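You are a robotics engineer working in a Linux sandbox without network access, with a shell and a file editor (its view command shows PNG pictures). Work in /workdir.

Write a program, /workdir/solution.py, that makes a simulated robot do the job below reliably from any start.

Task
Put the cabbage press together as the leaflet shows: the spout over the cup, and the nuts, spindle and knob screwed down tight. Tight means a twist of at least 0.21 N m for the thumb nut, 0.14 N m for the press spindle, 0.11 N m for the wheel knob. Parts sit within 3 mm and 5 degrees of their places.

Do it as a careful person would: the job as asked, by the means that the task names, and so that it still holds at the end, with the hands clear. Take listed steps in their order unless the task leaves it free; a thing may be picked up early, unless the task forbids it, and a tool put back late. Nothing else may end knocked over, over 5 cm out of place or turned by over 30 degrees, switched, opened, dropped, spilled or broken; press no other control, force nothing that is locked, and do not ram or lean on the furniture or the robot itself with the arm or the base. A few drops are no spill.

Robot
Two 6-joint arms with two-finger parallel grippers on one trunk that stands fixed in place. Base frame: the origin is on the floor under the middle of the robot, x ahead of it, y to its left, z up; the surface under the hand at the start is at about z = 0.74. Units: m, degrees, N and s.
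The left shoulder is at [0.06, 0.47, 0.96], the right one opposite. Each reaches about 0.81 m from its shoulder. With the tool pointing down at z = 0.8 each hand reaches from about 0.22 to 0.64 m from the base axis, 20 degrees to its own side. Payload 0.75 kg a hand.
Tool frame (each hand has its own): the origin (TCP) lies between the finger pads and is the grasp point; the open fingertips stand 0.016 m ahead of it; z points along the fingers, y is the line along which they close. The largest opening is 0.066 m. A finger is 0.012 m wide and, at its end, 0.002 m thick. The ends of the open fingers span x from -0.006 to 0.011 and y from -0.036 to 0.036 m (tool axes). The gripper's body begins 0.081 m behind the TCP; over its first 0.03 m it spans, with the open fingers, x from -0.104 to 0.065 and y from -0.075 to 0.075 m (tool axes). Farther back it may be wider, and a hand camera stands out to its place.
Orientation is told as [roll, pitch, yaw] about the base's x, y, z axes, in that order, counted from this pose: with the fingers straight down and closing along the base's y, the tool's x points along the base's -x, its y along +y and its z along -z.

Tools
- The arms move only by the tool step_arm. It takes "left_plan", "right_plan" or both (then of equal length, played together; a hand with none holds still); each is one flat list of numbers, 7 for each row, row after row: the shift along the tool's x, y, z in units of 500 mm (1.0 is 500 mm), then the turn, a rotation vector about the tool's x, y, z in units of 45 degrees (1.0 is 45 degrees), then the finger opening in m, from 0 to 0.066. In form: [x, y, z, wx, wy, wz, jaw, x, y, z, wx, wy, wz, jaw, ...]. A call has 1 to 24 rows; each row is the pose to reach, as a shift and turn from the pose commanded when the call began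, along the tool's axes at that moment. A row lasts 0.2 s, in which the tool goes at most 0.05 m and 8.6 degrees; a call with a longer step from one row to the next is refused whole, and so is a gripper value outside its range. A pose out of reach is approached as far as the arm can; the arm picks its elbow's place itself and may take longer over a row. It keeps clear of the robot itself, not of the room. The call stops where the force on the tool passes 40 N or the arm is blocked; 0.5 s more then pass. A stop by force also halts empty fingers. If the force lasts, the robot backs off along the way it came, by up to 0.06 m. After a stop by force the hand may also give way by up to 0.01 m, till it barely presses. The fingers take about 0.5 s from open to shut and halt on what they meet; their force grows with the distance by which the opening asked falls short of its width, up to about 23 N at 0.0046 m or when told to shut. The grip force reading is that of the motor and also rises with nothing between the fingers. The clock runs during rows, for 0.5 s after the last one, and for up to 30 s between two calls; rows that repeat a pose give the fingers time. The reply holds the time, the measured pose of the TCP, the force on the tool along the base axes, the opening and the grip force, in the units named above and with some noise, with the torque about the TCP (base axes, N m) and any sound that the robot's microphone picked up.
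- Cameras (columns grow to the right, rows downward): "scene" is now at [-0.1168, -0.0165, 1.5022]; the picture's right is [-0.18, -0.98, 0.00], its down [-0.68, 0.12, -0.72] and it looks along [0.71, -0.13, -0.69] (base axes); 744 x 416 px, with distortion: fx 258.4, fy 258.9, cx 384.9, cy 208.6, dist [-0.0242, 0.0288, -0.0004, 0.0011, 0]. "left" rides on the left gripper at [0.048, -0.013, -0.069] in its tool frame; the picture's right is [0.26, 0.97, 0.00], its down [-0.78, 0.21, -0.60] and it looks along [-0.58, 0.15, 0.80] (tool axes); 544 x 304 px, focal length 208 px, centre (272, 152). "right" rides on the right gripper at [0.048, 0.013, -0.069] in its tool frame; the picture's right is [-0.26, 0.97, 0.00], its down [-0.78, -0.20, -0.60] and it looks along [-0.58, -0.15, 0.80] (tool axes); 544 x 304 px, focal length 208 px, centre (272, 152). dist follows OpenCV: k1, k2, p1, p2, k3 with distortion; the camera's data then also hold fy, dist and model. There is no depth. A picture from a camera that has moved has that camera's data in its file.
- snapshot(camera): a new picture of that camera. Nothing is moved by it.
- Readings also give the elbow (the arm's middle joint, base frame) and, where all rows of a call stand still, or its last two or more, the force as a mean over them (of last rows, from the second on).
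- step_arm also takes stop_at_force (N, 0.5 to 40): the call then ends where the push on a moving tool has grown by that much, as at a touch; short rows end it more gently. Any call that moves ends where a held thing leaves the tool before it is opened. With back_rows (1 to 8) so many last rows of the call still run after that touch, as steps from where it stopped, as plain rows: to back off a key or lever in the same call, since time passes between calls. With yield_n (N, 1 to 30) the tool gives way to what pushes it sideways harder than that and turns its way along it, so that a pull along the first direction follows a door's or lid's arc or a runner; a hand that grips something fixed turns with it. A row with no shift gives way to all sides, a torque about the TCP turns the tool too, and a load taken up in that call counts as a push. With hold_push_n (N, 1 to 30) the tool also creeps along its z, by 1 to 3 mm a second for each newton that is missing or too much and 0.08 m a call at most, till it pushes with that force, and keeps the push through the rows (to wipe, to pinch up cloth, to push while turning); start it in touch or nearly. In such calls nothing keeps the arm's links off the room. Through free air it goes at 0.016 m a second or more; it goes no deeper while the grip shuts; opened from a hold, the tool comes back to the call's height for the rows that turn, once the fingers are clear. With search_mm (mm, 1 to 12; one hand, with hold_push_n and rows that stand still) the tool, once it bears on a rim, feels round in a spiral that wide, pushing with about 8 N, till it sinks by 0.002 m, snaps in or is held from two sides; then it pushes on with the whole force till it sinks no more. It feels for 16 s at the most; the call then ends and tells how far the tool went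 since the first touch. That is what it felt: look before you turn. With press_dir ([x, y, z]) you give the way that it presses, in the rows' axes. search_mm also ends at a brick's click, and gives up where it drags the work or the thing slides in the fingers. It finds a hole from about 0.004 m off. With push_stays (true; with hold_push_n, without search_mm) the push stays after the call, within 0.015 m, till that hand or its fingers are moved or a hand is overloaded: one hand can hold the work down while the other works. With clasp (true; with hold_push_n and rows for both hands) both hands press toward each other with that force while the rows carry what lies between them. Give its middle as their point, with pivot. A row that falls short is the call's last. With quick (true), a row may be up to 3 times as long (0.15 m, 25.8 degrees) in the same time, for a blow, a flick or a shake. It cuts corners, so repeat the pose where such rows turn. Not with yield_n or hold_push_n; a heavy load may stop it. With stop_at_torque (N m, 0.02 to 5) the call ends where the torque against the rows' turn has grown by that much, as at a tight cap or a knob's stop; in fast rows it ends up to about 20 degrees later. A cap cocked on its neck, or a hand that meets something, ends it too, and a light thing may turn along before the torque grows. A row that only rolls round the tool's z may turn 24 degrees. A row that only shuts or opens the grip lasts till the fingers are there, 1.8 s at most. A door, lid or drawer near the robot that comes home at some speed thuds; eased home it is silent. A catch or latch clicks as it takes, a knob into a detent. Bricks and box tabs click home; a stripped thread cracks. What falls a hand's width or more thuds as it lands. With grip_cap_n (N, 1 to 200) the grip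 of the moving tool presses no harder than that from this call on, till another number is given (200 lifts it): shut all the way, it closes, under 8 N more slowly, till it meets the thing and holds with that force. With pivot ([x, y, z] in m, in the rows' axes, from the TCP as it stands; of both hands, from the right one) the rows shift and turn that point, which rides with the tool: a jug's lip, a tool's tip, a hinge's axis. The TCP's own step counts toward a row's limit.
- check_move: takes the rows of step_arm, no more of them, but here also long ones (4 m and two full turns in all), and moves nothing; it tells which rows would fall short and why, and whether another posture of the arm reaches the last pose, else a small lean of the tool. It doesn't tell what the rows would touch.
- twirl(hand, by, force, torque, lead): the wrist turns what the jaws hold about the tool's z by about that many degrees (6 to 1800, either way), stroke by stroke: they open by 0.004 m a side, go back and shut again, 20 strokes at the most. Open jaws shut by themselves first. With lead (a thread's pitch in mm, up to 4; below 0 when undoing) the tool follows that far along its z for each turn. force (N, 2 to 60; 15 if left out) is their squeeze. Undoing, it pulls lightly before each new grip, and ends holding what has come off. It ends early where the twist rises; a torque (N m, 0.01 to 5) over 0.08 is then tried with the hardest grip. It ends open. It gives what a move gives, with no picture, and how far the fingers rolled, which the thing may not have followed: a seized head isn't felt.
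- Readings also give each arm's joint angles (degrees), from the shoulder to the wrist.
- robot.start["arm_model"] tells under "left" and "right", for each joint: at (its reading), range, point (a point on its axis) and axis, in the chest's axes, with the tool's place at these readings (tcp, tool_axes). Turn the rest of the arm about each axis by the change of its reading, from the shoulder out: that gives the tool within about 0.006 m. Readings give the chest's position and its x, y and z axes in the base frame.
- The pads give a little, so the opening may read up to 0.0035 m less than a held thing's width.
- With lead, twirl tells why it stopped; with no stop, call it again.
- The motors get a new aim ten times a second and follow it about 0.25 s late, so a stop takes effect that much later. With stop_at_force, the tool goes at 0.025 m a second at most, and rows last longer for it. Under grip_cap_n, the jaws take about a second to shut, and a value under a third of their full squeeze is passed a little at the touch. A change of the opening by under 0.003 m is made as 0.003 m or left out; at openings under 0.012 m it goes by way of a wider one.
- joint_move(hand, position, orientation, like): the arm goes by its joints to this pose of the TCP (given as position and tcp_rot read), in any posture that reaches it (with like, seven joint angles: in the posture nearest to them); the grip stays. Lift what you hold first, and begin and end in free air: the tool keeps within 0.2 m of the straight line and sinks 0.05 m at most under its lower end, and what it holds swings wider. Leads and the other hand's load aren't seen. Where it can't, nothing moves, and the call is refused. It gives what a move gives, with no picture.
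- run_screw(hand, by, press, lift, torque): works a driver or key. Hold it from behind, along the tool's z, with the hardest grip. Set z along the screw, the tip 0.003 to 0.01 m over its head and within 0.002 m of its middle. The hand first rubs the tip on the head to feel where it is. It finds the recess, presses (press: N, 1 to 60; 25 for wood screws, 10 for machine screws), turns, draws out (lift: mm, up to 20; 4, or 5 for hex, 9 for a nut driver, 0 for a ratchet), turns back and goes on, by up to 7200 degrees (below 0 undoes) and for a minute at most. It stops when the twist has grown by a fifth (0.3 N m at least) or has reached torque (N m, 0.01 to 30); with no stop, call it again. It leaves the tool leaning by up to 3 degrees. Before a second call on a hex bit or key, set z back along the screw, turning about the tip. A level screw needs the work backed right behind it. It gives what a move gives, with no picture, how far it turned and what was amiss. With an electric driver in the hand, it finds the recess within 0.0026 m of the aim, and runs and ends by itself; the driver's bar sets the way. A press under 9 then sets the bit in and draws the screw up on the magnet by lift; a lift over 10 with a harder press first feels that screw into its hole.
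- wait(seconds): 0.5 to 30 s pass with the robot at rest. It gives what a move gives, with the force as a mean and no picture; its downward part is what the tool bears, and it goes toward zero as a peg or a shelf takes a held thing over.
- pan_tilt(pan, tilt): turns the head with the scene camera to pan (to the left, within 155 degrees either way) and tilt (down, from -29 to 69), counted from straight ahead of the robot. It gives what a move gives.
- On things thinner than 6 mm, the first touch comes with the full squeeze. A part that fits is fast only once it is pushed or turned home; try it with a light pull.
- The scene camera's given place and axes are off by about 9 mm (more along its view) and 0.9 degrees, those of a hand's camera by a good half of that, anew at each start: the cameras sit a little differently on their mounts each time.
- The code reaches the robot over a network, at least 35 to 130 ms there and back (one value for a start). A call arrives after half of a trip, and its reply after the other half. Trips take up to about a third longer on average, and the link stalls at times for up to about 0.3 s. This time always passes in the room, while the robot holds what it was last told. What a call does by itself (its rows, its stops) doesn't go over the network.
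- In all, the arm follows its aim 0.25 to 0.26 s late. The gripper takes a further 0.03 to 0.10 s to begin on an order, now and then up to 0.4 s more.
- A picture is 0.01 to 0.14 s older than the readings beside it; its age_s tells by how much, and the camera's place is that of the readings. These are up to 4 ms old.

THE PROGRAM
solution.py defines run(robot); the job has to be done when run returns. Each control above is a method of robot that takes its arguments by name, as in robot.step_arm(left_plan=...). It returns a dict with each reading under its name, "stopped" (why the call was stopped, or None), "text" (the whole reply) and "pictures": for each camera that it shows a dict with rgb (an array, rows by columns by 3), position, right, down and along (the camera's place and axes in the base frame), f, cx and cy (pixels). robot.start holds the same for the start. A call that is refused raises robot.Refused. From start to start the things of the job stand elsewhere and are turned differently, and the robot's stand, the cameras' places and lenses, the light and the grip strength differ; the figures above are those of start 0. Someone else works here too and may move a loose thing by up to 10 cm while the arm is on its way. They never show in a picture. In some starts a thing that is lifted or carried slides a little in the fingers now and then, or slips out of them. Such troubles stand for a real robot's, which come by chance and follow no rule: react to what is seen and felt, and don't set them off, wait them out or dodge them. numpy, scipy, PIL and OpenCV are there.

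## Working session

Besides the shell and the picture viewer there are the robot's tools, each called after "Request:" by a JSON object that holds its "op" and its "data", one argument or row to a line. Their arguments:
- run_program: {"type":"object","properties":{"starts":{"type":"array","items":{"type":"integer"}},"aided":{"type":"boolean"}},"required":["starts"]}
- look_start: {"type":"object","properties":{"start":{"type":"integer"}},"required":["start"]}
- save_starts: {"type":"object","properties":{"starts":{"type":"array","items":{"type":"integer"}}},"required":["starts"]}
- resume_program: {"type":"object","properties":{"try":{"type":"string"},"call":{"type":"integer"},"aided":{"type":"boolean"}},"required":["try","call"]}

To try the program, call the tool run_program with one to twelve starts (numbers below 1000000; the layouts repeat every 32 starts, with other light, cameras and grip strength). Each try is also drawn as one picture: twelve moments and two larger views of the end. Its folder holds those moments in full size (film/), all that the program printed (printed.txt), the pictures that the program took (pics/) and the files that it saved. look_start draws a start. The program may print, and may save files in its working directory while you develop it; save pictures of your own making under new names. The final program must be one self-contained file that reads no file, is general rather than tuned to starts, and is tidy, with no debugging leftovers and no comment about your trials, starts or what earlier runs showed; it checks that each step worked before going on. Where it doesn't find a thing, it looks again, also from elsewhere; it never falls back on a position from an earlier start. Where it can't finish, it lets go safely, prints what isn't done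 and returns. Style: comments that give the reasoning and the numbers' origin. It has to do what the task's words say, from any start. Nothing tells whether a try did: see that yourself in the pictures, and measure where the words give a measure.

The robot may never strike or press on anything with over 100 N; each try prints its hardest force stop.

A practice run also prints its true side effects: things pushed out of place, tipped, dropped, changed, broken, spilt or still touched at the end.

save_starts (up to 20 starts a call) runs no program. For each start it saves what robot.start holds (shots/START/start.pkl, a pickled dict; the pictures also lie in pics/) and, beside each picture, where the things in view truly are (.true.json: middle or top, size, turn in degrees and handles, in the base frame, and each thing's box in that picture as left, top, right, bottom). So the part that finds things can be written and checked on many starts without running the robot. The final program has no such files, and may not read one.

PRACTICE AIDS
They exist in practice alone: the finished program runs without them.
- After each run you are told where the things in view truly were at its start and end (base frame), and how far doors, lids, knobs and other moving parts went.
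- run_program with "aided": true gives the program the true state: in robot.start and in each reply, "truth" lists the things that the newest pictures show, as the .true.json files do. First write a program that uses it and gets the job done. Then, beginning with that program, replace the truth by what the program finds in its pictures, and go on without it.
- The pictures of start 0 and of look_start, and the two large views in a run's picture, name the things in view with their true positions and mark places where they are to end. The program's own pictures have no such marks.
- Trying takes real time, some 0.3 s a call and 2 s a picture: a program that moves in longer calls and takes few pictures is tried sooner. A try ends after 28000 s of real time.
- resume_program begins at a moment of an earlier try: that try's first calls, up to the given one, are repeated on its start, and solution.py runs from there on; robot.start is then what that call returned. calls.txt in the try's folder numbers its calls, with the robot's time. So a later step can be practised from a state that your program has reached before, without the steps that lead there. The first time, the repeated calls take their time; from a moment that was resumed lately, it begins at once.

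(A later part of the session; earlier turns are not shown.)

```bash
cd /workdir; cat src/j_skills.py
```

```text
from i_eyes import *

# ----------------------------------------------------------------------------
# Taking parts up and putting them in their places.
# ----------------------------------------------------------------------------

PRESS = 5 * MM                           # overtravel that makes the soft arm bear on a thing with about 3 N


class Carrying:
    """One part on its way in one hand."""

    def __init__(self, arms, eyes, name, hand):
        self.arms, self.eyes, self.world, self.name, self.hand = arms, eyes, arms.world, name, hand
        self.cameras, self.parent, self.target = [hand], None, None

    def check(self, stopped, doing):
        if stopped:
            raise Trouble(f'{doing} the {self.name}: {stopped}')

    def approach(self, move):
        """Bring the open fingers round the part."""
        arms, world, name, hand = self.arms, self.world, self.name, self.hand
        arms.jaw[hand] = min(move.width + AIR, WIDE)
        planned = world.at(name)
        arms.travel(hand, backed_off(planned @ move.grip))
        for distance in (0.02, 0):
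            if not self.eyes.look(hand, name):
                world.drop(name)
                raise Trouble(f'the {name} is not where it was')
            if planned[:3, 2] @ world.at(name)[:3, 2] < np.cos(25 * DEG):
                raise Trouble(f'the {name} lies otherwise than it seemed')
            arms.settle(hand, backed_off(world.at(name) @ move.grip, distance), across=1.5 * MM, tries=2 if distance else 4)
        self.eyes.look(hand, name)

    def shut(self, move):
        self.arms.grip(self.hand, 0)
        opening = self.world.opening[self.hand]
        if abs(opening - move.width + 1 * MM) > 3.5 * MM:
            self.world.drop(self.name)
            raise Trouble(f'the grip on the {self.name} is {opening / MM:.0f} mm wide')

    def take(self, move, rise):
        """Grip the part and lift it straight up. A curved wall turns till it lies square between the pads."""
        arms, world, name, hand = self.arms, self.world, self.name, self.hand
        self.approach(move)
        self.shut(move)
        world.attach(name, hand)
        world.loosen(name, world.play(name, (0.7, 2, 0.7), (1, 1.5, 1), 4 * (kind_of(name) in BY_WALL)))
        self.check(arms.glide(hand, shifted(world.at(hand), rise * EZ)), 'lifting')
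        self.eyes.look(hand, name)
        note('   in hand', (step_between(inverse(move.grip), world.poses[name]) / ([MM] * 3 + [DEG] * 3)).round(1))  #dev

    def foot(self):
        return self.world.poses[self.name][:3, 3]

    def goal(self):
        return self.world.at(self.parent) @ self.target

    def miss(self):
        """Where the part's foot is, seen from its goal."""
        return self.world.at(self.name)[:3, 3] - self.goal()[:3, 3]

    def tool_for(self, height):
        return shifted(self.goal(), height * EZ) @ inverse(self.world.poses[self.name])

    def look(self):
        for camera in self.cameras:
            self.eyes.look_at_press(camera, self.name) if self.parent else self.eyes.look(camera, self.name)
        note('   AT', self.name, (self.miss() / MM).round(1), 'lean', (self.world.at(self.name)[:2, 2] / DEG).round(1)); truth_of(kind_of(self.name))  #dev

    def arrive(self, stop, parent):
        """Carry the part to above the stop's best pose for it."""
        world, goal = self.world, best_goal(stop, self.hand)
        if goal is None:
            raise Trouble(f'the {self.name} lies badly in the hand')
        self.parent, self.target = parent, inverse(world.at(parent)) @ goal
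        self.arms.travel(self.hand, self.tool_for(stop.rise))
        world.loosen(self.name, world.play(self.name, (0.3, 0.1, 0.3), (0.7, 0.7, 0.3)))

    def call_watcher(self, height):
        """The other hand's camera comes to see the guide from the side."""
        if len(self.cameras) == 1 and self.eyes.face(OTHER[self.hand], self.goal()[:3, 3] + height * EZ, 0.2, 55 * DEG):
            self.cameras.append(OTHER[self.hand])

    def line_up(self, height):
        """Bring the part over its guide, by what the cameras see."""
        for above, across in ((12 * MM, 2 * MM), (5 * MM, 1 * MM)):
            self.look()
            if self.miss()[2] > height + above - 4 * MM or above < 6 * MM:
                self.arms.settle(self.hand, self.tool_for(height + above), self.foot(), across, upward=3 * MM)

    def bear_down(self, height, within, guided=False):
        """Lower the part to that height, and wiggle it while it is held up. True if it got there."""
        arms = self.arms
        self.check(arms.dip(self.hand, self.foot(), self.miss()[2] - height + PRESS), 'lowering')
        for radius in (2.5, 4, 6) if guided else (1.2, 2.2, 3.2):
            note('   DOWN', self.name, (self.miss() / MM).round(1), 'wanted', round(height / MM, 1))  #dev
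            if self.miss()[2] < height + within:
                break
            self.check(arms.wiggle(self.hand, self.foot(), self.goal()[:3, 3], radius * MM, PRESS + 1 * MM, guided), 'wiggling')
        self.world.loosen(self.name, self.world.play(self.name, (0.5, 0.1, 0.5), (0.5, 1, 0.3)))
        self.look()
        return self.miss()[2] < height + within

    def enter(self, entry):
        """Get the part into the guide that begins that far over its goal."""
        depth = min(entry, 4 * MM)
        for _ in range(4):
            self.line_up(entry)
            if self.bear_down(entry - depth, 2 * MM) and size(self.miss()[:2]) < 2.5 * MM:
                return
            self.check(self.arms.dip(self.hand, self.foot(), -0.008), 'lifting')
            self.call_watcher(entry)
        raise Trouble(f'the {self.name} does not go in')

    def sink(self):
        """Lower the part along its guide, by stretches short enough that a jam stays gentle."""
        for _ in range(9):
            left = self.miss()[2]
            if left < 10 * MM:
                break
            wanted = max(left - 0.035, 5 * MM)
            self.check(self.arms.glide(self.hand, self.tool_for(wanted), 0.008), 'lowering')
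            jammed = self.miss()[2] > wanted + 8 * MM and not self.bear_down(self.miss()[2] - 4 * MM, 1.5 * MM, guided=True)
            if jammed and kind_of(self.name) == 'sleeve' and self.miss()[2] < 0.07:
                return                   # only the hand's push to the side holds it up; let go, it slips the rest of the way
        if self.miss()[2] > 2 * MM and not self.bear_down(0, 3 * MM) and self.miss()[2] > 8 * MM:
            raise Trouble(f'the {self.name} does not go all the way down')

    def release(self):
        arms, world, hand = self.arms, self.world, self.hand
        arms.relax(hand)                 # a push that is left would jerk the opening fingers
        world.attach(self.name, None)
        arms.grip(hand, world.opening[hand] + AIR + 1 * MM)
        world.loosen(self.name, doubt(1, 1.5))
        self.check(arms.glide(hand, backed_off(world.at(hand))), 'leaving')

    def build_in(self, watched):
        """Put the part on its seat in the press."""
        world, name, entry = self.world, self.name, SEATS[self.name].entry * MM
        self.arrive(seat_stop(world, name), 'base')
        if watched:
            self.call_watcher(entry)
        self.enter(entry)
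        self.sink()
        self.release()
        if entry > 8 * MM:               # a long guide holds the part on its axis, however it has turned in the fingers
            slipped = self.miss()[2] * (self.miss()[2] > 10 * MM)
            world.loosen(name, doubt(np.array([3, 3, 1]), 3), -slipped * np.eye(6)[2])
            upright = pose(self.goal()[:3, 3], about(2, yaw_of(world.at(name))))
            world.assume(name, 'base', upright, np.eye(6)[[0, 1, 3, 4]], (1 * MM, 1 * MM, 1 * DEG, 1 * DEG))

    def lay_down(self, stop):
        """Put the part on the table."""
        self.arrive(stop, None)
        self.look()
        self.arms.settle(self.hand, self.tool_for(8 * MM), self.foot(), across=4 * MM, upward=3 * MM, tries=2)
        self.check(self.arms.glide(self.hand, self.tool_for(-PRESS), 0.004), 'lowering')
        self.release()
        self.world.assume(self.name, None, self.goal(), np.eye(6)[2:5], (0.3 * MM, 0.3 * DEG, 0.3 * DEG))
        if lean_of(self.goal()) > 20 * DEG:
            self.world.suspect(self.name)
        self.look()


class Aiming:
    """The pan, which turns freely on the pedestal, is turned there till its spout points at the cup."""

    def __init__(self, arms, eyes, name):
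        self.arms, self.eyes, self.world, self.name = arms, eyes, arms.world, name

    def measure(self):
        """By what angle the pan has yet to be turned."""
        world, name = self.world, self.name
        hands = sorted(HANDS, key=lambda hand: range_to(hand, world.at(name)[:3, 3]))
        if not any(self.eyes.find_mouth(hand) for hand in hands):
            hand = first_of(hand for hand in hands if self.eyes.face(hand, world.at(name)[:3, 3], 0.22, 15 * DEG))
            if hand:
                world.recast(name, self.eyes.spun(hand, self.eyes.picture(hand), name, world.at(name)))
            raise Trouble('the spout does not show where it should')
        note('   SPOUT', round(wrap(yaw_of(seats(name, world.at('base'))[0]) - yaw_of(world.at(name))) / DEG, 1)); truth_of('pan', 'base')  #dev
        return wrap(yaw_of(seats(name, world.at('base'))[0]) - yaw_of(world.at(name)))

    def turn(self, angle):
        """Grip the wall and lead it about the pan's axis."""
        arms, world, name = self.arms, self.world, self.name
        move = best_move(Stop(world, name, world.at(name)), seat_stop(world, name))
        if move is None:
            raise Trouble(f'no hand gets at the {name} to turn it')
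        carrying, hand = Carrying(arms, self.eyes, name, move.hand), move.hand
        carrying.approach(move)
        axis, start = pose(world.at(name)[:3, 3]), world.at(hand)
        carrying.shut(move)
        goal = axis @ pose(axes=about(2, angle)) @ inverse(axis) @ start
        along = unit((goal - start)[:3, 3])
        for _ in range(3):
            short = (goal - world.at(hand))[:3, 3] @ along
            note('   TURN', round(angle / DEG, 1), 'short', round(short / MM, 1))  #dev
            if short < 0.8 * MM:
                break
            carrying.check(arms.glide(hand, goal, 0.003), 'turning')
        world.loosen(name, doubt(0, 3 * EZ), angle * np.eye(6)[5])
        carrying.release()

    def run(self):
        angle = self.measure()
        for _ in range(4):
            if abs(angle) > 2 * DEG:
                self.turn(angle)
                angle = self.measure()
        if abs(angle) > 4 * DEG:
            raise Trouble('the spout does not point at the cup')


class Sliding:
    """The press on its way to another place, with a hand on each rod; ways are the hands' poses along it."""

    def __init__(self, arms, eyes, goal, ways):
        self.arms, self.eyes, self.world, self.goal, self.ways = arms, eyes, arms.world, goal, ways
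        self.start, self.held = self.world.at('base'), {}        # held: where each hand is, from the foot of its rod

    def take_hold(self):
        arms, world = self.arms, self.world
        for hand in HANDS:
            arms.jaw[hand] = POST_OPENING
            arms.travel(hand, self.ways[hand][0] @ pose(-BACK_OFF * EZ))
            if not self.eyes.look_at_press(hand):
                raise Trouble('the press is not where it was')
        planned, self.start = self.start, world.at('base')
        for hand in HANDS:
            grip = shifted(self.ways[hand][0], post_of(hand, self.start) - post_of(hand, planned))
            arms.settle(hand, grip, across=2.5 * MM, upward=5 * MM, tries=2)
        self.set_jaws(0)
        self.held = {hand: world.at(hand)[:3, 3] - post_of(hand, self.start) for hand in HANDS}

    def set_jaws(self, opening):
        self.arms.jaw = dict.fromkeys(HANDS, opening)
        self.arms.play({hand: [self.arms.aim[hand]] for hand in HANDS})

    def pull(self):
        """The force for each hand. As read from the arms' bend, the bare base takes 12.5 N a hand, and each part
        0.4 of its weight more. Once the nuts hold all together, the hands also bear some of the weight."""
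        built = [kind_of(name) for name in self.world.parts() if self.world.parents[name] == 'base']
        lift = 5 * (built.count('nut') == 2)
        drag = 12.5 + 3.6 * sum(WEIGHT.get(kind, 0) for kind in built) - 0.8 * lift
        return 0.9 * drag * unit((self.goal - self.start)[:3, 3] * [1, 1, 0]) + lift * EZ

    def pose_at(self, hand, share):
        """Where the hand is after that share of the way."""
        way = self.ways[hand]
        post = post_of(hand, nudged(self.start, share * step_between(self.start, self.goal)))
        return pose(post + self.held[hand], nudged(way[0], share * step_between(way[0], way[-1]))[:3, :3])

    def haul(self):
        """Go by stretches of 25 mm at most. What a hand lags behind after one is added to its commands for the next."""
        count, trims = int(np.ceil(size((self.goal - self.start)[:2, 3]) / 0.025)), np.zeros((2, 3))
        for stretch in range(1, count + 4):
            goals = [self.pose_at(hand, min(stretch / count, 1)) for hand in HANDS]
            stopped = self.arms.haul({hand: shifted(T, trim) for hand, T, trim in zip(HANDS, goals, trims)}, self.pull())
            misses = np.array([(T - self.world.at(hand))[:3, 3] * [1, 1, 0] for hand, T in zip(HANDS, goals)])
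            note('   SLID', stretch, count, (misses[:, :2] / MM).round(1).tolist())  #dev
            if stopped or min(self.world.opening.values()) < 3.5 * MM:
                raise Trouble(f'sliding the press: {stopped or "a hand has lost its rod"}')
            if stretch < count:
                misses[:, 1] = misses[:, 1].mean()               # the rods' distance cannot change
                trims += np.clip(0.6 * misses, -0.015, 0.015)
            elif size(misses.mean(0)) > 4 * MM:                  # turning it on the spot would take too much force
                trims += np.clip(1.2 * misses.mean(0), -0.012, 0.012)
            else:
                break

    def let_go(self):
        arms, world = self.arms, self.world
        arms.relax(*HANDS)
        left, right = (world.at(hand)[:3, 3] - self.held[hand] for hand in HANDS)
        now = standing(*(left + right)[:2] / 2, np.arctan2(*(left - right)[1::-1]) - np.pi / 2)
        world.loosen('base', doubt(np.array([5, 5, 0]), np.array([0, 0, 2.5])), step_between(self.start, now) * [1, 1, 0, 0, 0, 1])
        self.set_jaws(POST_OPENING)
        for hand in HANDS:
            arms.glide(hand, world.at(hand) @ pose(-BACK_OFF * EZ))

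    def run(self):
        self.take_hold()
        try:
            if min(self.world.opening.values()) < 3.5 * MM:
                raise Trouble('a hand has missed its rod')
            self.haul()
        finally:
            self.let_go()
        if not [name for hand in HANDS for name in self.eyes.look_at_press(hand)]:
            raise Trouble('the press is not where the hands left it')
```

```bash
cd /workdir; cat src/g2_plans.py; cat src/i_eyes.py
```

```text
from g_room import *

# ----------------------------------------------------------------------------
# Choosing grips, and places to look from.
# ----------------------------------------------------------------------------

WIDE = 0.066
LIFT = 0.04                              # a part is raised this far before it is carried; the board's pegs are shorter
BACK_OFF = 0.04                          # the hand waits this far before a grip, and leaves as far after it
# Where a part is gripped, in mm: the width between the pads, that spot's distance from the part's axis,
# its height, and how far before the TCP it lies (the tips reach to 16); then the price of that hold,
# and by how many degrees the pads are out of square with the axis.
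Hold = namedtuple('Hold', 'width radius height ahead price skew', defaults=[0, 0])
HOLDS = dict(cup=[Hold(47, 0, 18, 8)], pan=[Hold(2.6, 58.7, 23.5, 6)], basket=[Hold(4.7, 46, 50, 2)],
             plunger=[Hold(20.6, 0, 54, 5)], sleeve=[Hold(19.8, 0, 104, 4), Hold(19.8, 0, 85, 4, 0.3)],
             beam=[Hold(31.8, 0, 9, 10)], nut=[Hold(29, 0, 10, 9)], knob=[Hold(25.2, 0, 11, 8)],
             wheel=[Hold(8, 41.8, 7, 11.5)], spindle=[Hold(27.5, 0, 47.5, 8), Hold(6.8, 0, 67, 9, 1.0)])
# Makeshift holds, to get a lying part out of a bad place, or to turn one that is upside down on its side.
MAKESHIFT, LAST_RESORT = 4.0, 10.0
RESCUES = dict(sleeve=[Hold(19.8, 0, height, 11, MAKESHIFT) for height in (40, 60, 80)],
               nut=[Hold(29, 0, 7, 12, MAKESHIFT), Hold(15, 0, 7.5, 10, MAKESHIFT + 1, 90)],
               knob=[Hold(25.2, 0, 9, 9, MAKESHIFT), Hold(23, 0, 11.5, 10, MAKESHIFT + 1, 90)],
               cup=[Hold(47, 0, 10, 8, MAKESHIFT), Hold(26, 0, 13, 5, MAKESHIFT + 1, 90)],
               spindle=[Hold(27.5, 0, 47.5, 8, MAKESHIFT), Hold(27.5, 0, 47.5, 12, MAKESHIFT + 0.5),
                        *[Hold(13.2, 0, height, 11, MAKESHIFT + 0.5) for height in (12, 26)], Hold(6.8, 0, 73, 11, MAKESHIFT + 1.5),
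                        *[Hold(29.3, 0, 47.5, 9, MAKESHIFT + abs(skew) / 12, skew) for skew in (-30, -15, 15, 30)],
                        # Where its collar is out of reach, fingers that shut askew on the shank hold it or turn it their way.
                        *[Hold(15 + abs(skew) * 0.28, 0, 11, 13.5, LAST_RESORT, skew) for skew in (-52, -44, -30, 30, 44, 52)]])
AIR = 14 * MM                            # the fingers open this much wider than the part


class Grips:
    """All ways to grip one kind of part: tool poses in the part's frame, with widths and prices."""

    def __init__(self, kind):
        self.poses, self.widths, self.prices = np.zeros((0, 4, 4)), np.zeros(0), np.zeros(0)
        headings = np.arange(0, 360, 180 if kind == 'beam' else 15)
        if kind in BY_WALL:
            self.add(HOLDS[kind], headings, np.arange(-50, 51, 10), (1, -1))
        else:
            self.add(HOLDS[kind], headings, np.arange(-110, 111, 10))
        if kind in RESCUES:              # a lying part has its y axis level
            self.add(RESCUES[kind], np.array([-12, 0, 12, 168, 180, 192]), np.r_[-150:-29:5, 30:151:5])

    def add(self, holds, headings, tilts, sides=(0,)):
        heading, tilt, which, side = (a.ravel() for a in np.meshgrid(headings * DEG, tilts * DEG, range(len(holds)), sides))
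        width, radius, height, ahead, price, skew = np.array(holds)[which].T
        axes = about(2, heading) @ about(0, skew * DEG) @ aimed(0 * heading, tilt)
        spot = (side * radius)[:, None] * axes[..., 1] + np.outer(height, EZ)
        self.poses = np.vstack([self.poses, pose((spot - ahead[:, None] * axes[..., 2]) * MM, axes)])
        self.widths = np.r_[self.widths, width * MM]
        self.prices = np.r_[self.prices, price + np.abs(side) * (tilt / (30 * DEG)) ** 2]       # a tilt at a wall lets the part swing


GRIPS = {kind: Grips(kind) for kind in HOLDS}


def backed_off(T, distance=BACK_OFF):
    """The tool drawn back from a grip, half along the fingers and half upward."""
    return shifted(T, distance * unit(EZ - T[..., :3, 2]))


def strain(hand, *poses, margin=4 * MM):
    """How awkward the worst of these poses is; infinite where one is not within reach by that margin."""
    worst = 0
    for T in poses:
        q, spare = joints_for(hand, T)
        tilt = np.arccos(np.clip(-T[..., 2, 2], -1, 1))
        cost = ((tilt / (50 * DEG)) ** 2 + 3 * np.exp(-np.maximum(spare, 0) / 0.008) + 0.3 * (q[..., 3] / (60 * DEG)) ** 2
                + 0.15 * (q[..., 5] / np.pi) ** 2 + 0.5 * np.exp((JOINT_LOW[4] - q[..., 4]) / (10 * DEG)))
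        worst = np.maximum(worst, np.where(spare > margin, cost, np.inf))
    return worst


class Stop:
    """One end of a move: the poses in which a part may be taken up or set down there, all alike but for
    place and yaw, each with a price; how far straight up the part goes from there; and the other parts' poses."""

    def __init__(self, world, name, poses, rise=LIFT, prices=0.0, others=None):
        self.world, self.name, self.rise, self.known = world, name, rise, {}
        self.others = others or standing_parts(world, name)
        self.poses = np.reshape(poses, (-1, 4, 4))
        self.prices = np.zeros(len(self.poses)) + prices

    def strains(self, hand, grips, margin=4 * MM):
        """For each of the part's poses and each grip."""
        balls = moved(self.poses[0] @ grips, np.vstack([BODY_BALLS, finger_cloud(GRIPS[kind_of(self.name)].widths.min())]))
        free = (balls[..., 2] - balls[..., 3]).min(-1) > TABLE
        cost, T = np.full((len(self.poses), len(grips)), np.inf), self.poses[:, None] @ grips[free]
        cost[:, free] = strain(hand, T, backed_off(T), shifted(T, self.rise * EZ), margin=margin) + self.prices[:, None]
        return cost

    def crowding(self, hand, k, grip, width):
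        """How tight it is for the hand there; infinite where it would touch something."""
        T = self.poses[k] @ grip
        key = hand, (np.round(T, 4) + 0.0).tobytes()
            way = np.array([T, backed_off(T, 0.3 * BACK_OFF), backed_off(T)])
            gap = -np.inf
            if Room(self.world, hand, {self.name: self.poses[k]}).around(way, width + AIR) > 0:
                room = Room(self.world, hand, self.others, floor=False)
                gap = min(room.around(way, width + AIR), room.around(shifted(T, np.outer((0.5, 1), self.rise * EZ)), width))
            # The balls are a little larger than the hand, so in need it may graze another part.
            self.known[key] = 2 * np.exp(-gap / (4 * MM)) + 2 * MAKESHIFT * (gap < 0.5 * MM) if gap > -1 * MM else np.inf


Move = namedtuple('Move', 'cost hand grip width goal')


def best_move(source, target, desperate=False):
    """The best hand and grip to bring a part from one stop to the other, or None.

    Crowding is slow to work out, so it is added only to the option that is the cheapest so far.
    """
    grips, options, rows = GRIPS[kind_of(source.name)], [], []
    for hand in HANDS:
        first = source.strains(hand, grips.poses)[0] + np.where(desperate | (grips.prices < LAST_RESORT), grips.prices, np.inf)
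        usable = np.argsort(first)[:np.isfinite(first).sum()]
        if len(usable) * len(target.poses) > 1e5:            # too many to try: only the best grips that have room
            roomy = (j for j in usable if np.isfinite(source.crowding(hand, 0, grips.poses[j], grips.widths[j])))
            usable = np.fromiter(islice(roomy, int(1e5 / len(target.poses))), int)
        options += [(hand, grips.poses[j], grips.widths[j]) for j in usable]
        rows.append((first[usable] + target.strains(hand, grips.poses[usable])).T)
    total, checked = np.vstack(rows), set()
    while np.isfinite(total.min(initial=np.inf)):
        j, k = np.unravel_index(total.argmin(), total.shape)
        hand, grip, width = options[j]
        if j not in checked:
            total[j] += source.crowding(hand, 0, grip, width)
            checked.add(j)
        elif (j, k) not in checked:
            total[j, k] += target.crowding(hand, k, grip, width) - 0.15          # near the best will do
            checked.add((j, k))
        else:
            return Move(total[j, k], hand, grip, width, target.poses[k])
    return None


def best_goal(target, hand):
    """The best of a stop's poses for the part as it now lies in the hand, or None."""
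    grip = inverse(target.world.poses[target.name])
    cost = target.strains(hand, grip[None], margin=1 * MM)[:, 0]
    for k in np.argsort(cost)[:min(np.isfinite(cost).sum(), 40)]:
        cost[k] += min(target.crowding(hand, k, grip, target.world.opening[hand]), 3)
        if cost.argmin() == k:
            break
    return target.poses[cost.argmin()] if np.isfinite(cost.min()) else None


def viewpoints(world, hand, point, far, slant, heading=None):
    """Tool poses that show a point from about that far and that slant off the vertical, best first."""
    turns = np.meshgrid(heading_to(hand, point) + np.arange(-80, 81, 20) * DEG, np.arange(-40, 61, 10) * DEG,
                        np.array([0, -50, 50, -100, 100, -150, 150]) * DEG, far * np.array([0.85, 1, 1.2, 1.5, 1.9]))
    around, tilt, roll, distance = (a.ravel() for a in turns)
    axes, camera = aimed(around, tilt, roll), world.poses[hand + ' camera']
    sight = axes @ camera[:3, :3] @ unit(np.array([0, -0.38, 1]))        # above the fingers in the picture
    T = pose(point - distance[:, None] * sight - axes @ camera[:3, 3], axes)
    q = joints_for(hand, T)[0]
    cost = (0.5 * strain(hand, T) + ((np.arccos(-sight[:, 2]) - slant) / (20 * DEG)) ** 2 + 6 * np.log(distance / far) ** 2
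            + 0.2 * np.abs(q - world.posture(hand)).max(1))
    if heading is not None:
        cost += (wrap(np.arctan2(sight[:, 1], sight[:, 0]) - heading) / (35 * DEG)) ** 2
    return T[np.argsort(cost)[:np.isfinite(cost).sum()]]
from h_arms import *

# ----------------------------------------------------------------------------
# Looking.
# ----------------------------------------------------------------------------


def white_balance(rgb):
    """Gains that make the table grey; it is the commonest bright colour."""
    colours = rgb[::2, ::2].reshape(-1, 3) / 255
    light = colours.mean(1)
    bright = colours[(light > np.percentile(light, 55)) & (light < 0.96)]
    off = np.linalg.norm(tint_of(bright) - np.median(tint_of(bright), 0), axis=1)
    table = np.median(bright[off <= np.median(off)], 0)
    return table.mean() / table


class Eyes:
    def __init__(self, arms):
        self.arms, self.world, self.balance = arms, arms.world, {}

    def picture(self, camera):
        reply = self.arms.robot.snapshot(camera=camera)
        shot = reply['pictures'][camera]
        note_picture(self.world, camera, reply)  #dev
        if camera not in self.balance:
            self.balance[camera] = white_balance(shot['rgb'])
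        return Picture(shot, self.balance[camera])

    def weigh(self, camera, picture, name):
        """Fit a part's rivals, too, and go over to the pose that the pictures so far favour."""
        world, T = self.world, self.world.at(name)
        if not world.rivals[name]:
            return
        ways, fits = [(np.eye(4), 0.0)] + world.rivals[name], []
        for way in (T @ S for S, _ in ways):
            swing = passed_on(pose(middle_of(name, way)), way)
            slack = doubt(np.array([2.5, 2.5, 1]), np.array([5, 5, 5] if name == 'spindle' else [1, 1, 8]))
            fits.append(Fit(world, camera + ' camera', picture, name, Guess(swing @ slack @ swing.T, step_between(T, way))).run())
        if all(fit.count for fit in fits):
            scores = np.array([lead + fit.evidence() for (_, lead), fit in zip(ways, fits)])
            best = scores.argmax()
            note('        WAYS', name, [(round(lean_of(f.result()) / DEG), round(float(f.quality), 2), round(float(s - scores[best]))) for f, s in zip(fits, scores)], 'SWITCH' * int(best > 0))  #dev
            world.rivals[name] = [(ways[k][0], scores[k] - scores[best]) for k in np.argsort(-scores)[1:] if scores[k] > scores[best] - 30]
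            if best:
                world.recast(name, fits[best].result())

    def fit(self, camera, picture, name):
        """Fit one thing to a picture, and take the fit in if it is good. Its count is 0 if the thing is out of sight.

        A part may have slid in the fingers or been pushed, so other guesses are tried, too. They must fit clearly better.
        """
        world = self.world
        if camera in HANDS and name not in HANDS:
            self.weigh(camera, picture, name)
        fit = Fit(world, camera + ' camera', picture, name).run()
        if name not in HANDS and world.parents[name] != 'base' and (fit.quality < GOOD_FIT + 0.15 or world.parents[name]):
            others = [Fit(world, camera + ' camera', picture, name, guess).run() for guess in world.guesses(name)]
            wide = max(others, key=lambda other: other.quality * (other.count > 0.7 * fit.count) - 3 * size(other.guess.step))
            if wide.quality > max(1.15 * fit.quality + 0.03, GOOD_FIT) and wide.count > max(0.7 * fit.count, 30):
                note_fit(fit, False)  #dev
                fit = wide
        note_fit(fit, fit.holds())  #dev
        if fit.holds():
            fit.absorb()
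        return fit

    def look(self, camera, *names):
        """Take a picture and fit the named things; returns those that were found."""
        picture = self.picture(camera)
        return [name for name in names if self.fit(camera, picture, name).holds()]

    def look_at_press(self, camera, *names):
        """The same for the press as far as it stands, and the named things."""
        built = [name for name in self.world.parts() if self.world.parents[name] == 'base' and name not in names]
        return self.look(camera, 'base', *built[::-1], *names)

    def sees(self, hand, T, point):
        """Whether nothing but the thing at the point itself lies on the line of sight from that tool pose."""
        eye = (T @ self.world.poses[hand + ' camera'])[:3, 3]
        balls = np.c_[np.linspace(eye, point + 0.045 * unit(eye - point), 25), np.zeros(25)]
        other = arm_cloud(OTHER[hand], self.world.posture(OTHER[hand]), self.world.opening[OTHER[hand]])
        return Room(self.world, hand, other=other, floor=False).gaps(balls) > 2 * MM

    def face(self, hand, point, far, slant, heading=None):
        """Bring a hand's camera to where it sees a point. False if there is no such place."""
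        room = Room(self.world, hand, other=self.arms.cloud(OTHER[hand]))
        for T in viewpoints(self.world, hand, point, far, slant, heading)[:400]:
            if room.around(T, self.arms.jaw[hand], self.arms.load(hand)) > 0.025 and self.sees(hand, T, point):
                self.arms.travel(hand, T)
                return True
        return False

    def spun(self, camera, picture, name, T):
        """A round part's pose with the yaw at which its spout or spokes show best."""
        def support(T):
            solids, first = self.world.solids(name, T), DETAIL[name]
            edges = Edges(picture, self.world.at(camera + ' camera'), solids[first:], solids[:first], 2)
            return edges.support(edges.at, 1) * len(edges) / (len(edges) + 8) if len(edges) else 0
        return max((T @ pose(axes=about(2, yaw * DEG)) for yaw in np.arange(0, 360 if name == 'pan' else 120, 2)), key=support)

    def find_mouth(self, hand):
        """Measure the pan's yaw from the front. The spout's flanks mirror the room, but its mouth is a black spot in a bright ring."""
        world, T = self.world, self.world.at('pan')
        if not self.face(hand, carry(T, MOUTH), 0.15, 55 * DEG, yaw_of(T) + np.pi):
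            return False
        picture = self.picture(hand)
        if not [self.fit(hand, picture, name) for name in ('base', 'cup', 'pan')][-1].holds():
            return False
        yaws, lifts = (a.ravel() for a in np.meshgrid(np.arange(-30, 30.1, 0.25) * DEG, (-MM, 0, MM)))
        trials, ring = world.at('pan') @ pose(np.outer(lifts, EZ), about(2, yaws)), about(0, np.arange(0, 360, 30) * DEG) @ EY
        spots = np.c_[MOUTH + np.vstack([2 * MM * ring, 4.5 * MM * ring]), np.zeros(24)]
        pixels = picture.pixels(moved(inverse(world.at(hand + ' camera')) @ trials, spots)[..., :3])
        light = np.log(picture.sample(pixels).mean(-1) + 0.06)
        contrast = np.percentile(light[:, 12:], 30, axis=1) - light[:, :12].mean(1)
        note('   MOUTH', round(yaws[contrast.argmax()] / DEG, 1), 'contrast', round(contrast.max(), 2), 'second', round(contrast[np.abs(yaws - yaws[contrast.argmax()]) > 5 * DEG].max(), 2), 'from', (carry(inverse(T), world.at(hand + ' camera')[:3, 3]) - MOUTH).round(2))  #dev
        if contrast.max() < 0.45:        # the mouth has 0.7 and more
            return False
        world.loosen('pan', doubt(0, 30 * EZ))
        world.assume('pan', hand + ' camera', trials[contrast.argmax()], np.eye(6)[5], [0.5 * DEG])
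        return True
```

```bash
cd /workdir; cat src/g3_bench.py
```

```text
from g2_plans import *

# ----------------------------------------------------------------------------
# Where the press stands while it is built. A nut can be spun only with the fingers upright, and no arm
# reaches far like that. So the press is slid toward the robot, and back to its place at the end;
# parts that lie in its way are laid aside first.
# ----------------------------------------------------------------------------

# In the leaflet's order: where a part's foot comes to rest, in mm from the pedestal's foot; the yaws that
# it may have there, in degrees (None: any); how many mm above that it meets its guide; and how far from
# a shoulder, in m, the hand can still put it there. A screw comes to rest on the start of its thread.
Seat = namedtuple('Seat', 'place yaws entry reach')
SEATS = {'cup': Seat((-77.5, 0, 13.8), None, 4.5, 0.71), 'pan': Seat((0, 0, 40), (180,), 6, 0.72),
         'basket': Seat((0, 0, 50), None, 5, 0.72), 'plunger': Seat((0, 0, 55), None, 57, 0.67),
         'sleeve right': Seat((0, -ROD_Y, 14), None, 153, 0.705), 'sleeve left': Seat((0, ROD_Y, 14), None, 153, 0.705),
         'beam': Seat((0, 0, 135), (90, -90), 32, 0.68),
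         'nut left': Seat((0, ROD_Y, 158), None, 9, 0.70), 'nut right': Seat((0, -ROD_Y, 158), None, 9, 0.70),
         'spindle': Seat((0, 0, 151), None, 0, 0.70), 'wheel': Seat((0, 0, 176), None, 26, 0.68),
         'knob': Seat((0, 0, 198.5), None, 4, 0.70)}
HOVER = 0.025                            # a part arrives this far over its guide
UPRIGHT_REACH = dict(nut=0.563, spindle=0.563, knob=0.552)       # by the arm's lengths, less 1 cm
POST_REACH = 0.77                        # for the nearly level hand that holds a rod
POST_OPENING = 0.036
# The prices of sliding the press once, and of laying a part aside: more where it may tip, roll or swing.
SLIDE = 1.0
RELAY = dict(dict.fromkeys(HOLDS, 1.8), nut=1.2, knob=1.2, beam=2.5, spindle=2.0, sleeve=8.0, board=np.inf, leaflet=np.inf)
Action = namedtuple('Action', 'what name how')
NEAR_HOME = 0.03                         # the task allows 5 cm


def first_of(options):
    return next((option for option in options if option), None)


def seats(name, base):
    seat = SEATS[name]
    return base @ np.array([pose(np.multiply(seat.place, MM), about(2, yaw * DEG)) for yaw in seat.yaws or range(0, 360, 15)])


def seat_stop(world, name, others=None):
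    others = others or standing_parts(world, name)
    return Stop(world, name, seats(name, others['base']), SEATS[name].entry * MM + HOVER, others=others)


def loose_parts(world):
    return [name for name in standing_parts(world, 'base') if world.parents[name] is None]


def post_of(hand, base):
    return carry(base, np.array([0, ROD_Y * MM if hand == 'left' else -ROD_Y * MM, 0]))


def off_plate(points):
    """How far points, given in the base's frame, lie beside its plate; below 0 they are over it."""
    plate = SHAPES['base'][0]
    out = np.maximum(plate.low[:2] - points[..., :2], points[..., :2] - plate.high[:2])
    return np.linalg.norm(np.maximum(out, 0), axis=-1) + np.minimum(out.max(-1), 0)


def restings(name, T):
    """The poses over the origin in which a part that now has pose T may be laid on the table, the better first.

    A long part that lies stays so; a squat one that is upside down is righted by way of its side.
    """
    kind = kind_of(name)
    if kind not in ON_SIDE or lean_of(T) < 20 * DEG:
        return [standing(0, 0)]
    return [standing(0, 0)] * (kind in SQUAT and bool(lean_of(T) < 130 * DEG)) + [lying(kind, ON_SIDE[kind])]


class Bench:
    """The part of the table that the kit lies on; front is the x of the table's near edge."""

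    def __init__(self, world, front):
        self.world, self.home, self.relays = world, world.at('base'), dict.fromkeys(SEATS, 0)
        self.barred, self.stuck, self.unfit = [], set(), []        # places, parts and (part, place) that proved no good
        kit = np.vstack([self.skin(name) for name in standing_parts(world, 'leaflet')])
        self.low, self.high = np.array([front, kit[:, 1].min()]), kit[:, :2].max(0)

    def skin(self, name):
        return moved(self.world.at(name), SKIN[kind_of(name)])[:, :3]

    def places(self):
        """Where the pedestal might stand, with the plate all on the table; the first is where it does."""
        xs = np.arange(self.low[0] + 0.118, self.home[0, 3] + NEAR_HOME, 0.01)
        grid = np.array([(x, y, TABLE) for x in xs for y in np.arange(-0.16, 0.2, 0.01)])
        held = np.all([range_to(hand, grid + post_of(hand, self.home) - self.home[:3, 3]) < POST_REACH for hand in HANDS], 0)
        for place in [self.world.at('base')[:3, 3], *self.barred]:
            held &= np.linalg.norm(grid - place, axis=1) > 0.016
        return np.vstack([self.world.at('base')[:3, 3], grid[held]])

    def in_way(self, name, places, margin=0.014):
        """Whether the plate comes too near to a part on its way to each of the places."""
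        base, skin = self.world.at('base'), self.skin(name)
        outline = carry(inverse(base), np.c_[cv2.convexHull(skin[:, :2].astype(np.float32))[:, 0]] @ np.eye(2, 3))
        outline = np.vstack([np.linspace(a, b, 6) for a, b in zip(outline, np.roll(outline, 1, 0))])
        shifts = (places - base[:3, 3]) @ base[:3, :3]
        gap = np.min([off_plate(outline - share * shifts[:, None]).min(1) for share in np.linspace(0.1, 1, 7)], 0)
        return gap < min(margin, off_plate(outline).min() - 2 * MM)

    def efforts(self, name, places):
        """The price of building a part in with the press at each place: from where it lies, and once laid aside."""
        points, reach = places + self.home[:3, :3] @ np.multiply(SEATS[name].place, MM), SEATS[name].reach
        slack = np.where(np.arange(len(places)) == 0, 0.008, 0)        # the press ends a little off the place aimed at
        far = np.array([range_to(hand, points) for hand in HANDS]) - slack
        price = np.where(far < reach, 1.8 * np.clip(1 - (reach - far) / 0.1, 0, 1) ** 3, np.inf)
        if kind_of(name) in UPRIGHT_REACH:
            price = price + np.where(far.min(0) < UPRIGHT_REACH[kind_of(name)], 0, np.inf)
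        for place in (place for part, place in self.unfit if part == name):
            price[:, np.linalg.norm(places - place, axis=1) < 0.03 - slack] = np.inf
        ranges = np.array([range_to(hand, self.world.at(name)[:3, 3]) for hand in HANDS])
        beyond = ranges > max(0.72, ranges.min())        # such a hand gets the part only by way of the other one
        return (price + RELAY[kind_of(name)] * beyond[:, None]).min(0), price.min(0)

    def plan(self, names):
        """The cheapest places for the press while these parts go in, one for each: (price, places).

        A state of the search is the place and the set of parts laid aside so far.
        """
        places, loose = self.places(), loose_parts(self.world)
        hits = np.array([self.in_way(name, places) for name in loose])
        blockers = [frozenset(name for name, hit in zip(loose, column) if hit) for column in hits.T]
        states = {(0, frozenset()): (0.0, [])}
        for k, name in enumerate(names):
            direct, relayed = self.efforts(name, places)
            cheapest = {aside: (price, way) for (_, aside), (price, way) in sorted(states.items(), key=lambda s: -s[1][0])}
            options = list(states.items())
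            for aside, (price, way) in cheapest.items():
                for p in np.flatnonzero(np.isfinite(relayed[1:])) + 1:
                    more = blockers[p].difference(names[:k], aside)
                    toll = SLIDE + 2 * size(places[p] - places[way[-1] if way else 0]) + sum(RELAY[kind_of(n)] for n in more)
                    if more & self.stuck:                # later on there may be room for it
                        toll += 3 if way else np.inf
                    options.append(((p, aside | more), (price + toll, way)))
            states = {}
            for (p, aside), (price, way) in options:
                price += (relayed if name in aside else direct)[p]
                if price < states.get((p, aside), (np.inf,))[0]:
                    states[p, aside] = price, way + [p]
        away = np.linalg.norm(places - self.home[:3, 3], axis=1) > NEAR_HOME
        price, way = min(((price + SLIDE * away[p], way) for (p, _), (price, way) in states.items()), default=(np.inf, []))
        return price, [None if p == 0 else pose(places[p], self.home[:3, :3]) for p in way]

    def hold(self, hand, goal):
        """How a hand holds its rod, low down, while the press slides to a goal: its poses, and the loose parts in its way."""
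        world, start = self.world, self.world.at('base')
        path = np.linspace(post_of(hand, start), post_of(hand, goal), 5)
        aside, tilt, height = (a.reshape(-1, 1) for a in np.meshgrid(
            np.arange(-40, 41, 10) * DEG, np.arange(45, 86, 5) * DEG, np.arange(50, 91, 10) * MM))
        axes = aimed(heading_to(hand, path) + aside, tilt)
        T = pose(path + height[..., None] * EZ - 2 * MM * axes[..., 2], axes)
        T = np.concatenate([T[:, :1] @ pose(-BACK_OFF * EZ), T, T[:, -1:] @ pose(-BACK_OFF * EZ)], 1)
        cost = 0.3 * strain(hand, T).max(1) + ((height[:, 0] - 0.05) / 0.04) ** 2        # a high grip would tip the press
        cost += 1.5 * (1 - (axes[:, 2, :, 1] @ unit(path[-1] - path[0])) ** 2)          # pulled along the pads, a rod may slip out
        parts = standing_parts(world)
        press = Room(world, hand, {name: parts.pop(name) for name in list(parts) if 'base' in (name, world.parents[name])})
        best = np.inf, None, []
        for k in np.argsort(cost):
            if cost[k] >= best[0]:
                break
            balls = arm_cloud(hand, joints_for(hand, T[k])[0], POST_OPENING)
            gap = press.gaps(balls - np.c_[path[[0, 0, 1, 2, 3, 4, 4]] - path[0], np.zeros(7)][:, None]).min()
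            if gap > 3 * MM:
                near = [name for name in parts if Room(world, hand, {name: parts[name]}, floor=False).gaps(balls).min() < 8 * MM]
                price = cost[k] + np.exp(-gap / (4 * MM)) + sum(np.inf if name in self.stuck else RELAY[kind_of(name)] for name in near)
                best = min(best, (price, T[k, 1:-1], near), key=lambda option: option[0])
        return best[1:]

    def aside_stop(self, name, bases, rest):
        """The free spots for a part, clear of the plate wherever it is going to stand; rest is its pose at the origin."""
        world, kind, here = self.world, kind_of(name), self.world.at(name)
        middle = middle_of(name, rest) * [1, 1, 0]
        first, near = self.low + 0.045, np.arange(-0.06, 0.061, 0.015)        # the middle stays well inside the table's edges
        spots = [(x, y) for x in np.arange(first[0], self.high[0], 0.03) for y in np.arange(first[1], self.high[1], 0.03)]
        spots += [spot for spot in carry(here, MIDDLE[kind])[:2] + [(x, y) for x in near for y in near] if (spot > first).all()]
        poses = np.array([pose((*spot, 0), about(2, yaw_of(here) + turn * DEG)) @ shifted(rest, -middle)
                          for spot in spots for turn in range(0, 360, 30)])
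        balls = moved(poses, SKIN[kind][::1 + len(SKIN[kind]) // 60])
        gap = np.minimum(Room(world, None, standing_parts(world, name), floor=False).gaps(balls), balls[..., 0].min(1) - self.low[0])
        gap = np.minimum(gap, 0.02 + (self.high - balls[..., :2]).min((1, 2)))
        for a, b in zip(bases, bases[1:]):
            for share in np.linspace(0, 1, 5):
                gap = np.minimum(gap, off_plate(carry(inverse(nudged(a, share * step_between(a, b))), balls[..., :3])).min(1) - 5 * MM)
        prices = 1.5 * np.linalg.norm(poses[:, :2, 3] - here[:2, 3], axis=1) + 3 * np.exp(-gap / 0.012)
        return Stop(world, name, poses[gap > 0.016], prices=prices[gap > 0.016])

    def foreseen(self, name, later):
        """The other parts' poses when this one's turn comes; later tells where the press stands for each, in order."""
        world, base, others = self.world, later[name], standing_parts(self.world, name)
        others.update({other: base @ world.poses[other] for other in others if world.parents[other] == 'base'}, base=base)
        others.update({other: seats(other, base)[0] for other in list(later)[:list(later).index(name)]})
        return others

    def hemmed_in(self, name, later, gone=None):
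        """Whether no hand will get at the part when its turn comes, even with another one gone."""
        others = {other: T for other, T in self.foreseen(name, later).items() if other != gone}
        stop = Stop(self.world, name, self.world.at(name), others=others)
        return best_move(stop, stop) is None

    def covers(self, name):
        """Whether the part lies on another one, which would lift it along."""
        room = Room(self.world, None, {name: self.world.at(name)}, floor=False)
        return any(room.gaps(moved(shifted(self.world.at(other), height * EZ), SKIN[kind_of(other)] * [1, 1, 1, 0])) < -1 * MM
                   for other in loose_parts(self.world) if other != name and other in SEATS for height in (0.008, 0.015, 0.022))

    def relay(self, name, later, needed, via=(), desperate=False):
        """The action that lays a part aside where it can be taken up well for its seat, or None.

        Unless the relay is needed for that, any free spot does in the end. The press may first go via other poses.
        """
        bases = [self.world.at('base'), *via, *islice(later.values(), list(later).index(name) + 1)]
        stops = (self.aside_stop(name, bases, rest) for rest in restings(name, self.world.at(name)) if self.relays[name] < 5)
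        return first_of(self.relay_to(spots, self.foreseen(name, later), needed, desperate) for spots in stops if len(spots.poses))

    def relay_to(self, spots, others, needed, desperate):
        world, name = self.world, spots.name
        grips, seat, onward = GRIPS[kind_of(name)], seat_stop(world, name, others), np.inf
        for hand in HANDS:
            second = seat.strains(hand, grips.poses) + grips.prices
            usable = np.flatnonzero(np.isfinite(second.min(0)) & (grips.prices < MAKESHIFT))
            second = [second[:, j].min() + seat.crowding(hand, second[:, j].argmin(), grips.poses[j], grips.widths[j]) for j in usable]
            onward = np.minimum(onward, (spots.strains(hand, grips.poses[usable]) + second).min(1, initial=np.inf))
        spots.prices += onward if needed else np.minimum(onward, 8)
        source, options = Stop(world, name, world.at(name)), []
        for _ in range(6):
            move = best_move(source, spots, desperate)
            if move is None:
                break
            after = best_move(Stop(world, name, move.goal, others=others), seat)
            options.append((min(after.cost if after else np.inf, 2 * MAKESHIFT), move))
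            if options[-1][0] < MAKESHIFT:
                break
            spots.prices[np.linalg.norm(spots.poses[:, :3, 3] - move.goal[:3, 3], axis=1) < 0.04] = np.inf
        cost, move = min(options, key=lambda option: option[0], default=(np.inf, None))
        return Action('relay', name, move) if move and (cost < 2 * MAKESHIFT or not needed) else None

    def toward(self, goal, later):
        """The next action in sliding the press to a goal, or None if that proves no good."""
        here = self.world.at('base')
        way = step_between(here, goal)
        for share in (1, 0.6, 0.35) if size(way[:3]) > 0.1 else (1,):        # one grip may not serve for a long way
            stage = nudged(here, share * way)
            holds = {hand: self.hold(hand, stage) for hand in HANDS}
            held = all(poses is not None for poses, _ in holds.values())
            if held:
                break
        blockers = [name for name in loose_parts(self.world) if self.in_way(name, goal[None, :3, 3])[0]]
        blockers += [name for _, near in holds.values() for name in near]
        if not held or set(blockers) - set(later):
            self.barred.append(goal[:3, 3])
            return None
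        if not blockers:
            return Action('slide', 'base', (stage, {hand: poses for hand, (poses, _) in holds.items()}))
        action = first_of(self.relay(name, later, False, [goal]) for name in blockers)
        if action is None:
            self.stuck.update(blockers)
        return action

    def detour(self, name, later):
        """The next action in sliding the press to where it leaves a hand room to take a part, or None."""
        places, tried = self.places()[1:], []
        prices = 2 * np.linalg.norm(places - self.world.at('base')[:3, 3], axis=1)
        prices += sum(np.where(self.in_way(other, places), RELAY[kind_of(other)], 0) for other in loose_parts(self.world))
        for place in places[np.argsort(prices)[:np.isfinite(prices).sum()]]:
            if all(size(place - other) > 0.03 for other in [self.world.at('base')[:3, 3], *tried]):
                tried.append(place)
                goal = pose(place, self.home[:3, :3])
                action = None if self.hemmed_in(name, {name: goal}) else self.toward(goal, later)
                if action:
                    return action
        return None

    def make_room(self, name, later):
        """The action that takes away a neighbour which keeps the hands from a part, or None."""
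        near = [other for other in later if other != name and size((self.world.at(other) - self.world.at(name))[:2, 3]) < 0.22]
        return first_of(self.relay(other, later, False) for other in near if not self.hemmed_in(name, later, other))

    def rescue(self, later):
        """The action that gets a part out of a bad place while it can still be done, or None."""
        places = np.array([base[:3, 3] for base in later.values()])
        for k, name in enumerate(later):
            action = kind_of(name) in ON_SIDE and self.covers(name) and self.relay(name, later, False)
            if not action and not self.in_way(name, places[:k + 1]).any() and self.hemmed_in(name, later):
                action = self.relay(name, later, True)
                if not action and k == 0:
                    action = self.make_room(name, later) or self.detour(name, later) or self.relay(name, later, False, desperate=True)
            if action:
                return action
        return None

    def refusals(self, name):
        return sum(part == name for part, _ in self.unfit)

    def put(self, name, later):
        """The action that puts a part in, or first lays it where it is easier to take; else None."""
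        move = best_move(Stop(self.world, name, self.world.at(name)), seat_stop(self.world, name))
        awkward = move is None or move.cost > MAKESHIFT and not self.relays[name]
        if kind_of(name) == 'sleeve' and lean_of(self.world.at(name)) < 20 * DEG:        # off its peg it topples easily
            awkward = move is None and self.refusals(name) >= 2
        return awkward and self.relay(name, later, True) or move and Action('put', name, move)

    def choose_twin(self, name):
        """A fallen part fits several poses alike; take it to lie in the one from which it is moved on most easily."""
        world, T = self.world, self.world.at(name)
        if kind_of(name) == 'sleeve' and lean_of(T) > 20 * DEG:
            twins, target = [T, end_for_end(T, MIDDLE['sleeve'][2])], seat_stop(world, name)
        elif kind_of(name) in SQUAT and lean_of(T) > 130 * DEG:
            twins = T @ pose(axes=about(2, np.arange(0, 180, 30) * DEG))
            target = self.aside_stop(name, [world.at('base')] * 2, *restings(name, T))
        else:
            return
        moves = [best_move(Stop(world, name, twin), target) if len(target.poses) else None for twin in twins]
        world.recast(name, twins[np.argmin([move.cost if move else np.inf for move in moves])])

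    def next_action(self, names):
        """What to do next so that these parts get into the press: a slide, a relay or the putting in of the first."""
        here, self.barred, self.stuck = self.world.at('base'), [], set()
        for name in names:
            self.choose_twin(name)
        swapped = [{'nut left': 'nut right', 'nut right': 'nut left'}.get(name, name) for name in names]
        orders = [names, swapped] if {*names} == {*swapped} else [names]
        for _ in range(20):
            (_, way), order = min(((self.plan(order), order) for order in orders), key=lambda option: option[0][0])
            if not way:
                break
            name, later = order[0], {name: here if T is None else T for name, T in zip(order, way)}
            action = self.rescue(later) or (self.put(name, later) if way[0] is None else self.toward(way[0], later))
            if action:
                return action
            if way[0] is None:
                if self.refusals(name) >= 3:
                    break
                self.unfit.append((name, here[:3, 3]))
        return None

    def way_home(self, names):
        """The next action in taking the press back, as near as it can go, if need be round a corner; these parts are still loose."""
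        here, self.stuck = self.world.at('base'), set()
        away = here[:3, 3] - self.home[:3, 3]
        offsets = [short * about(2, aside * DEG) @ unit(away) for aside in (0, 50, -50, 100, -100) for short in (0.01, 0.02, NEAR_HOME)]
        offsets += [corner for corner in (away * EX, away * EY) if size(away - corner) > 0.02]
        return first_of(self.toward(shifted(self.home, offset), dict.fromkeys(names, here)) for offset in offsets)
```

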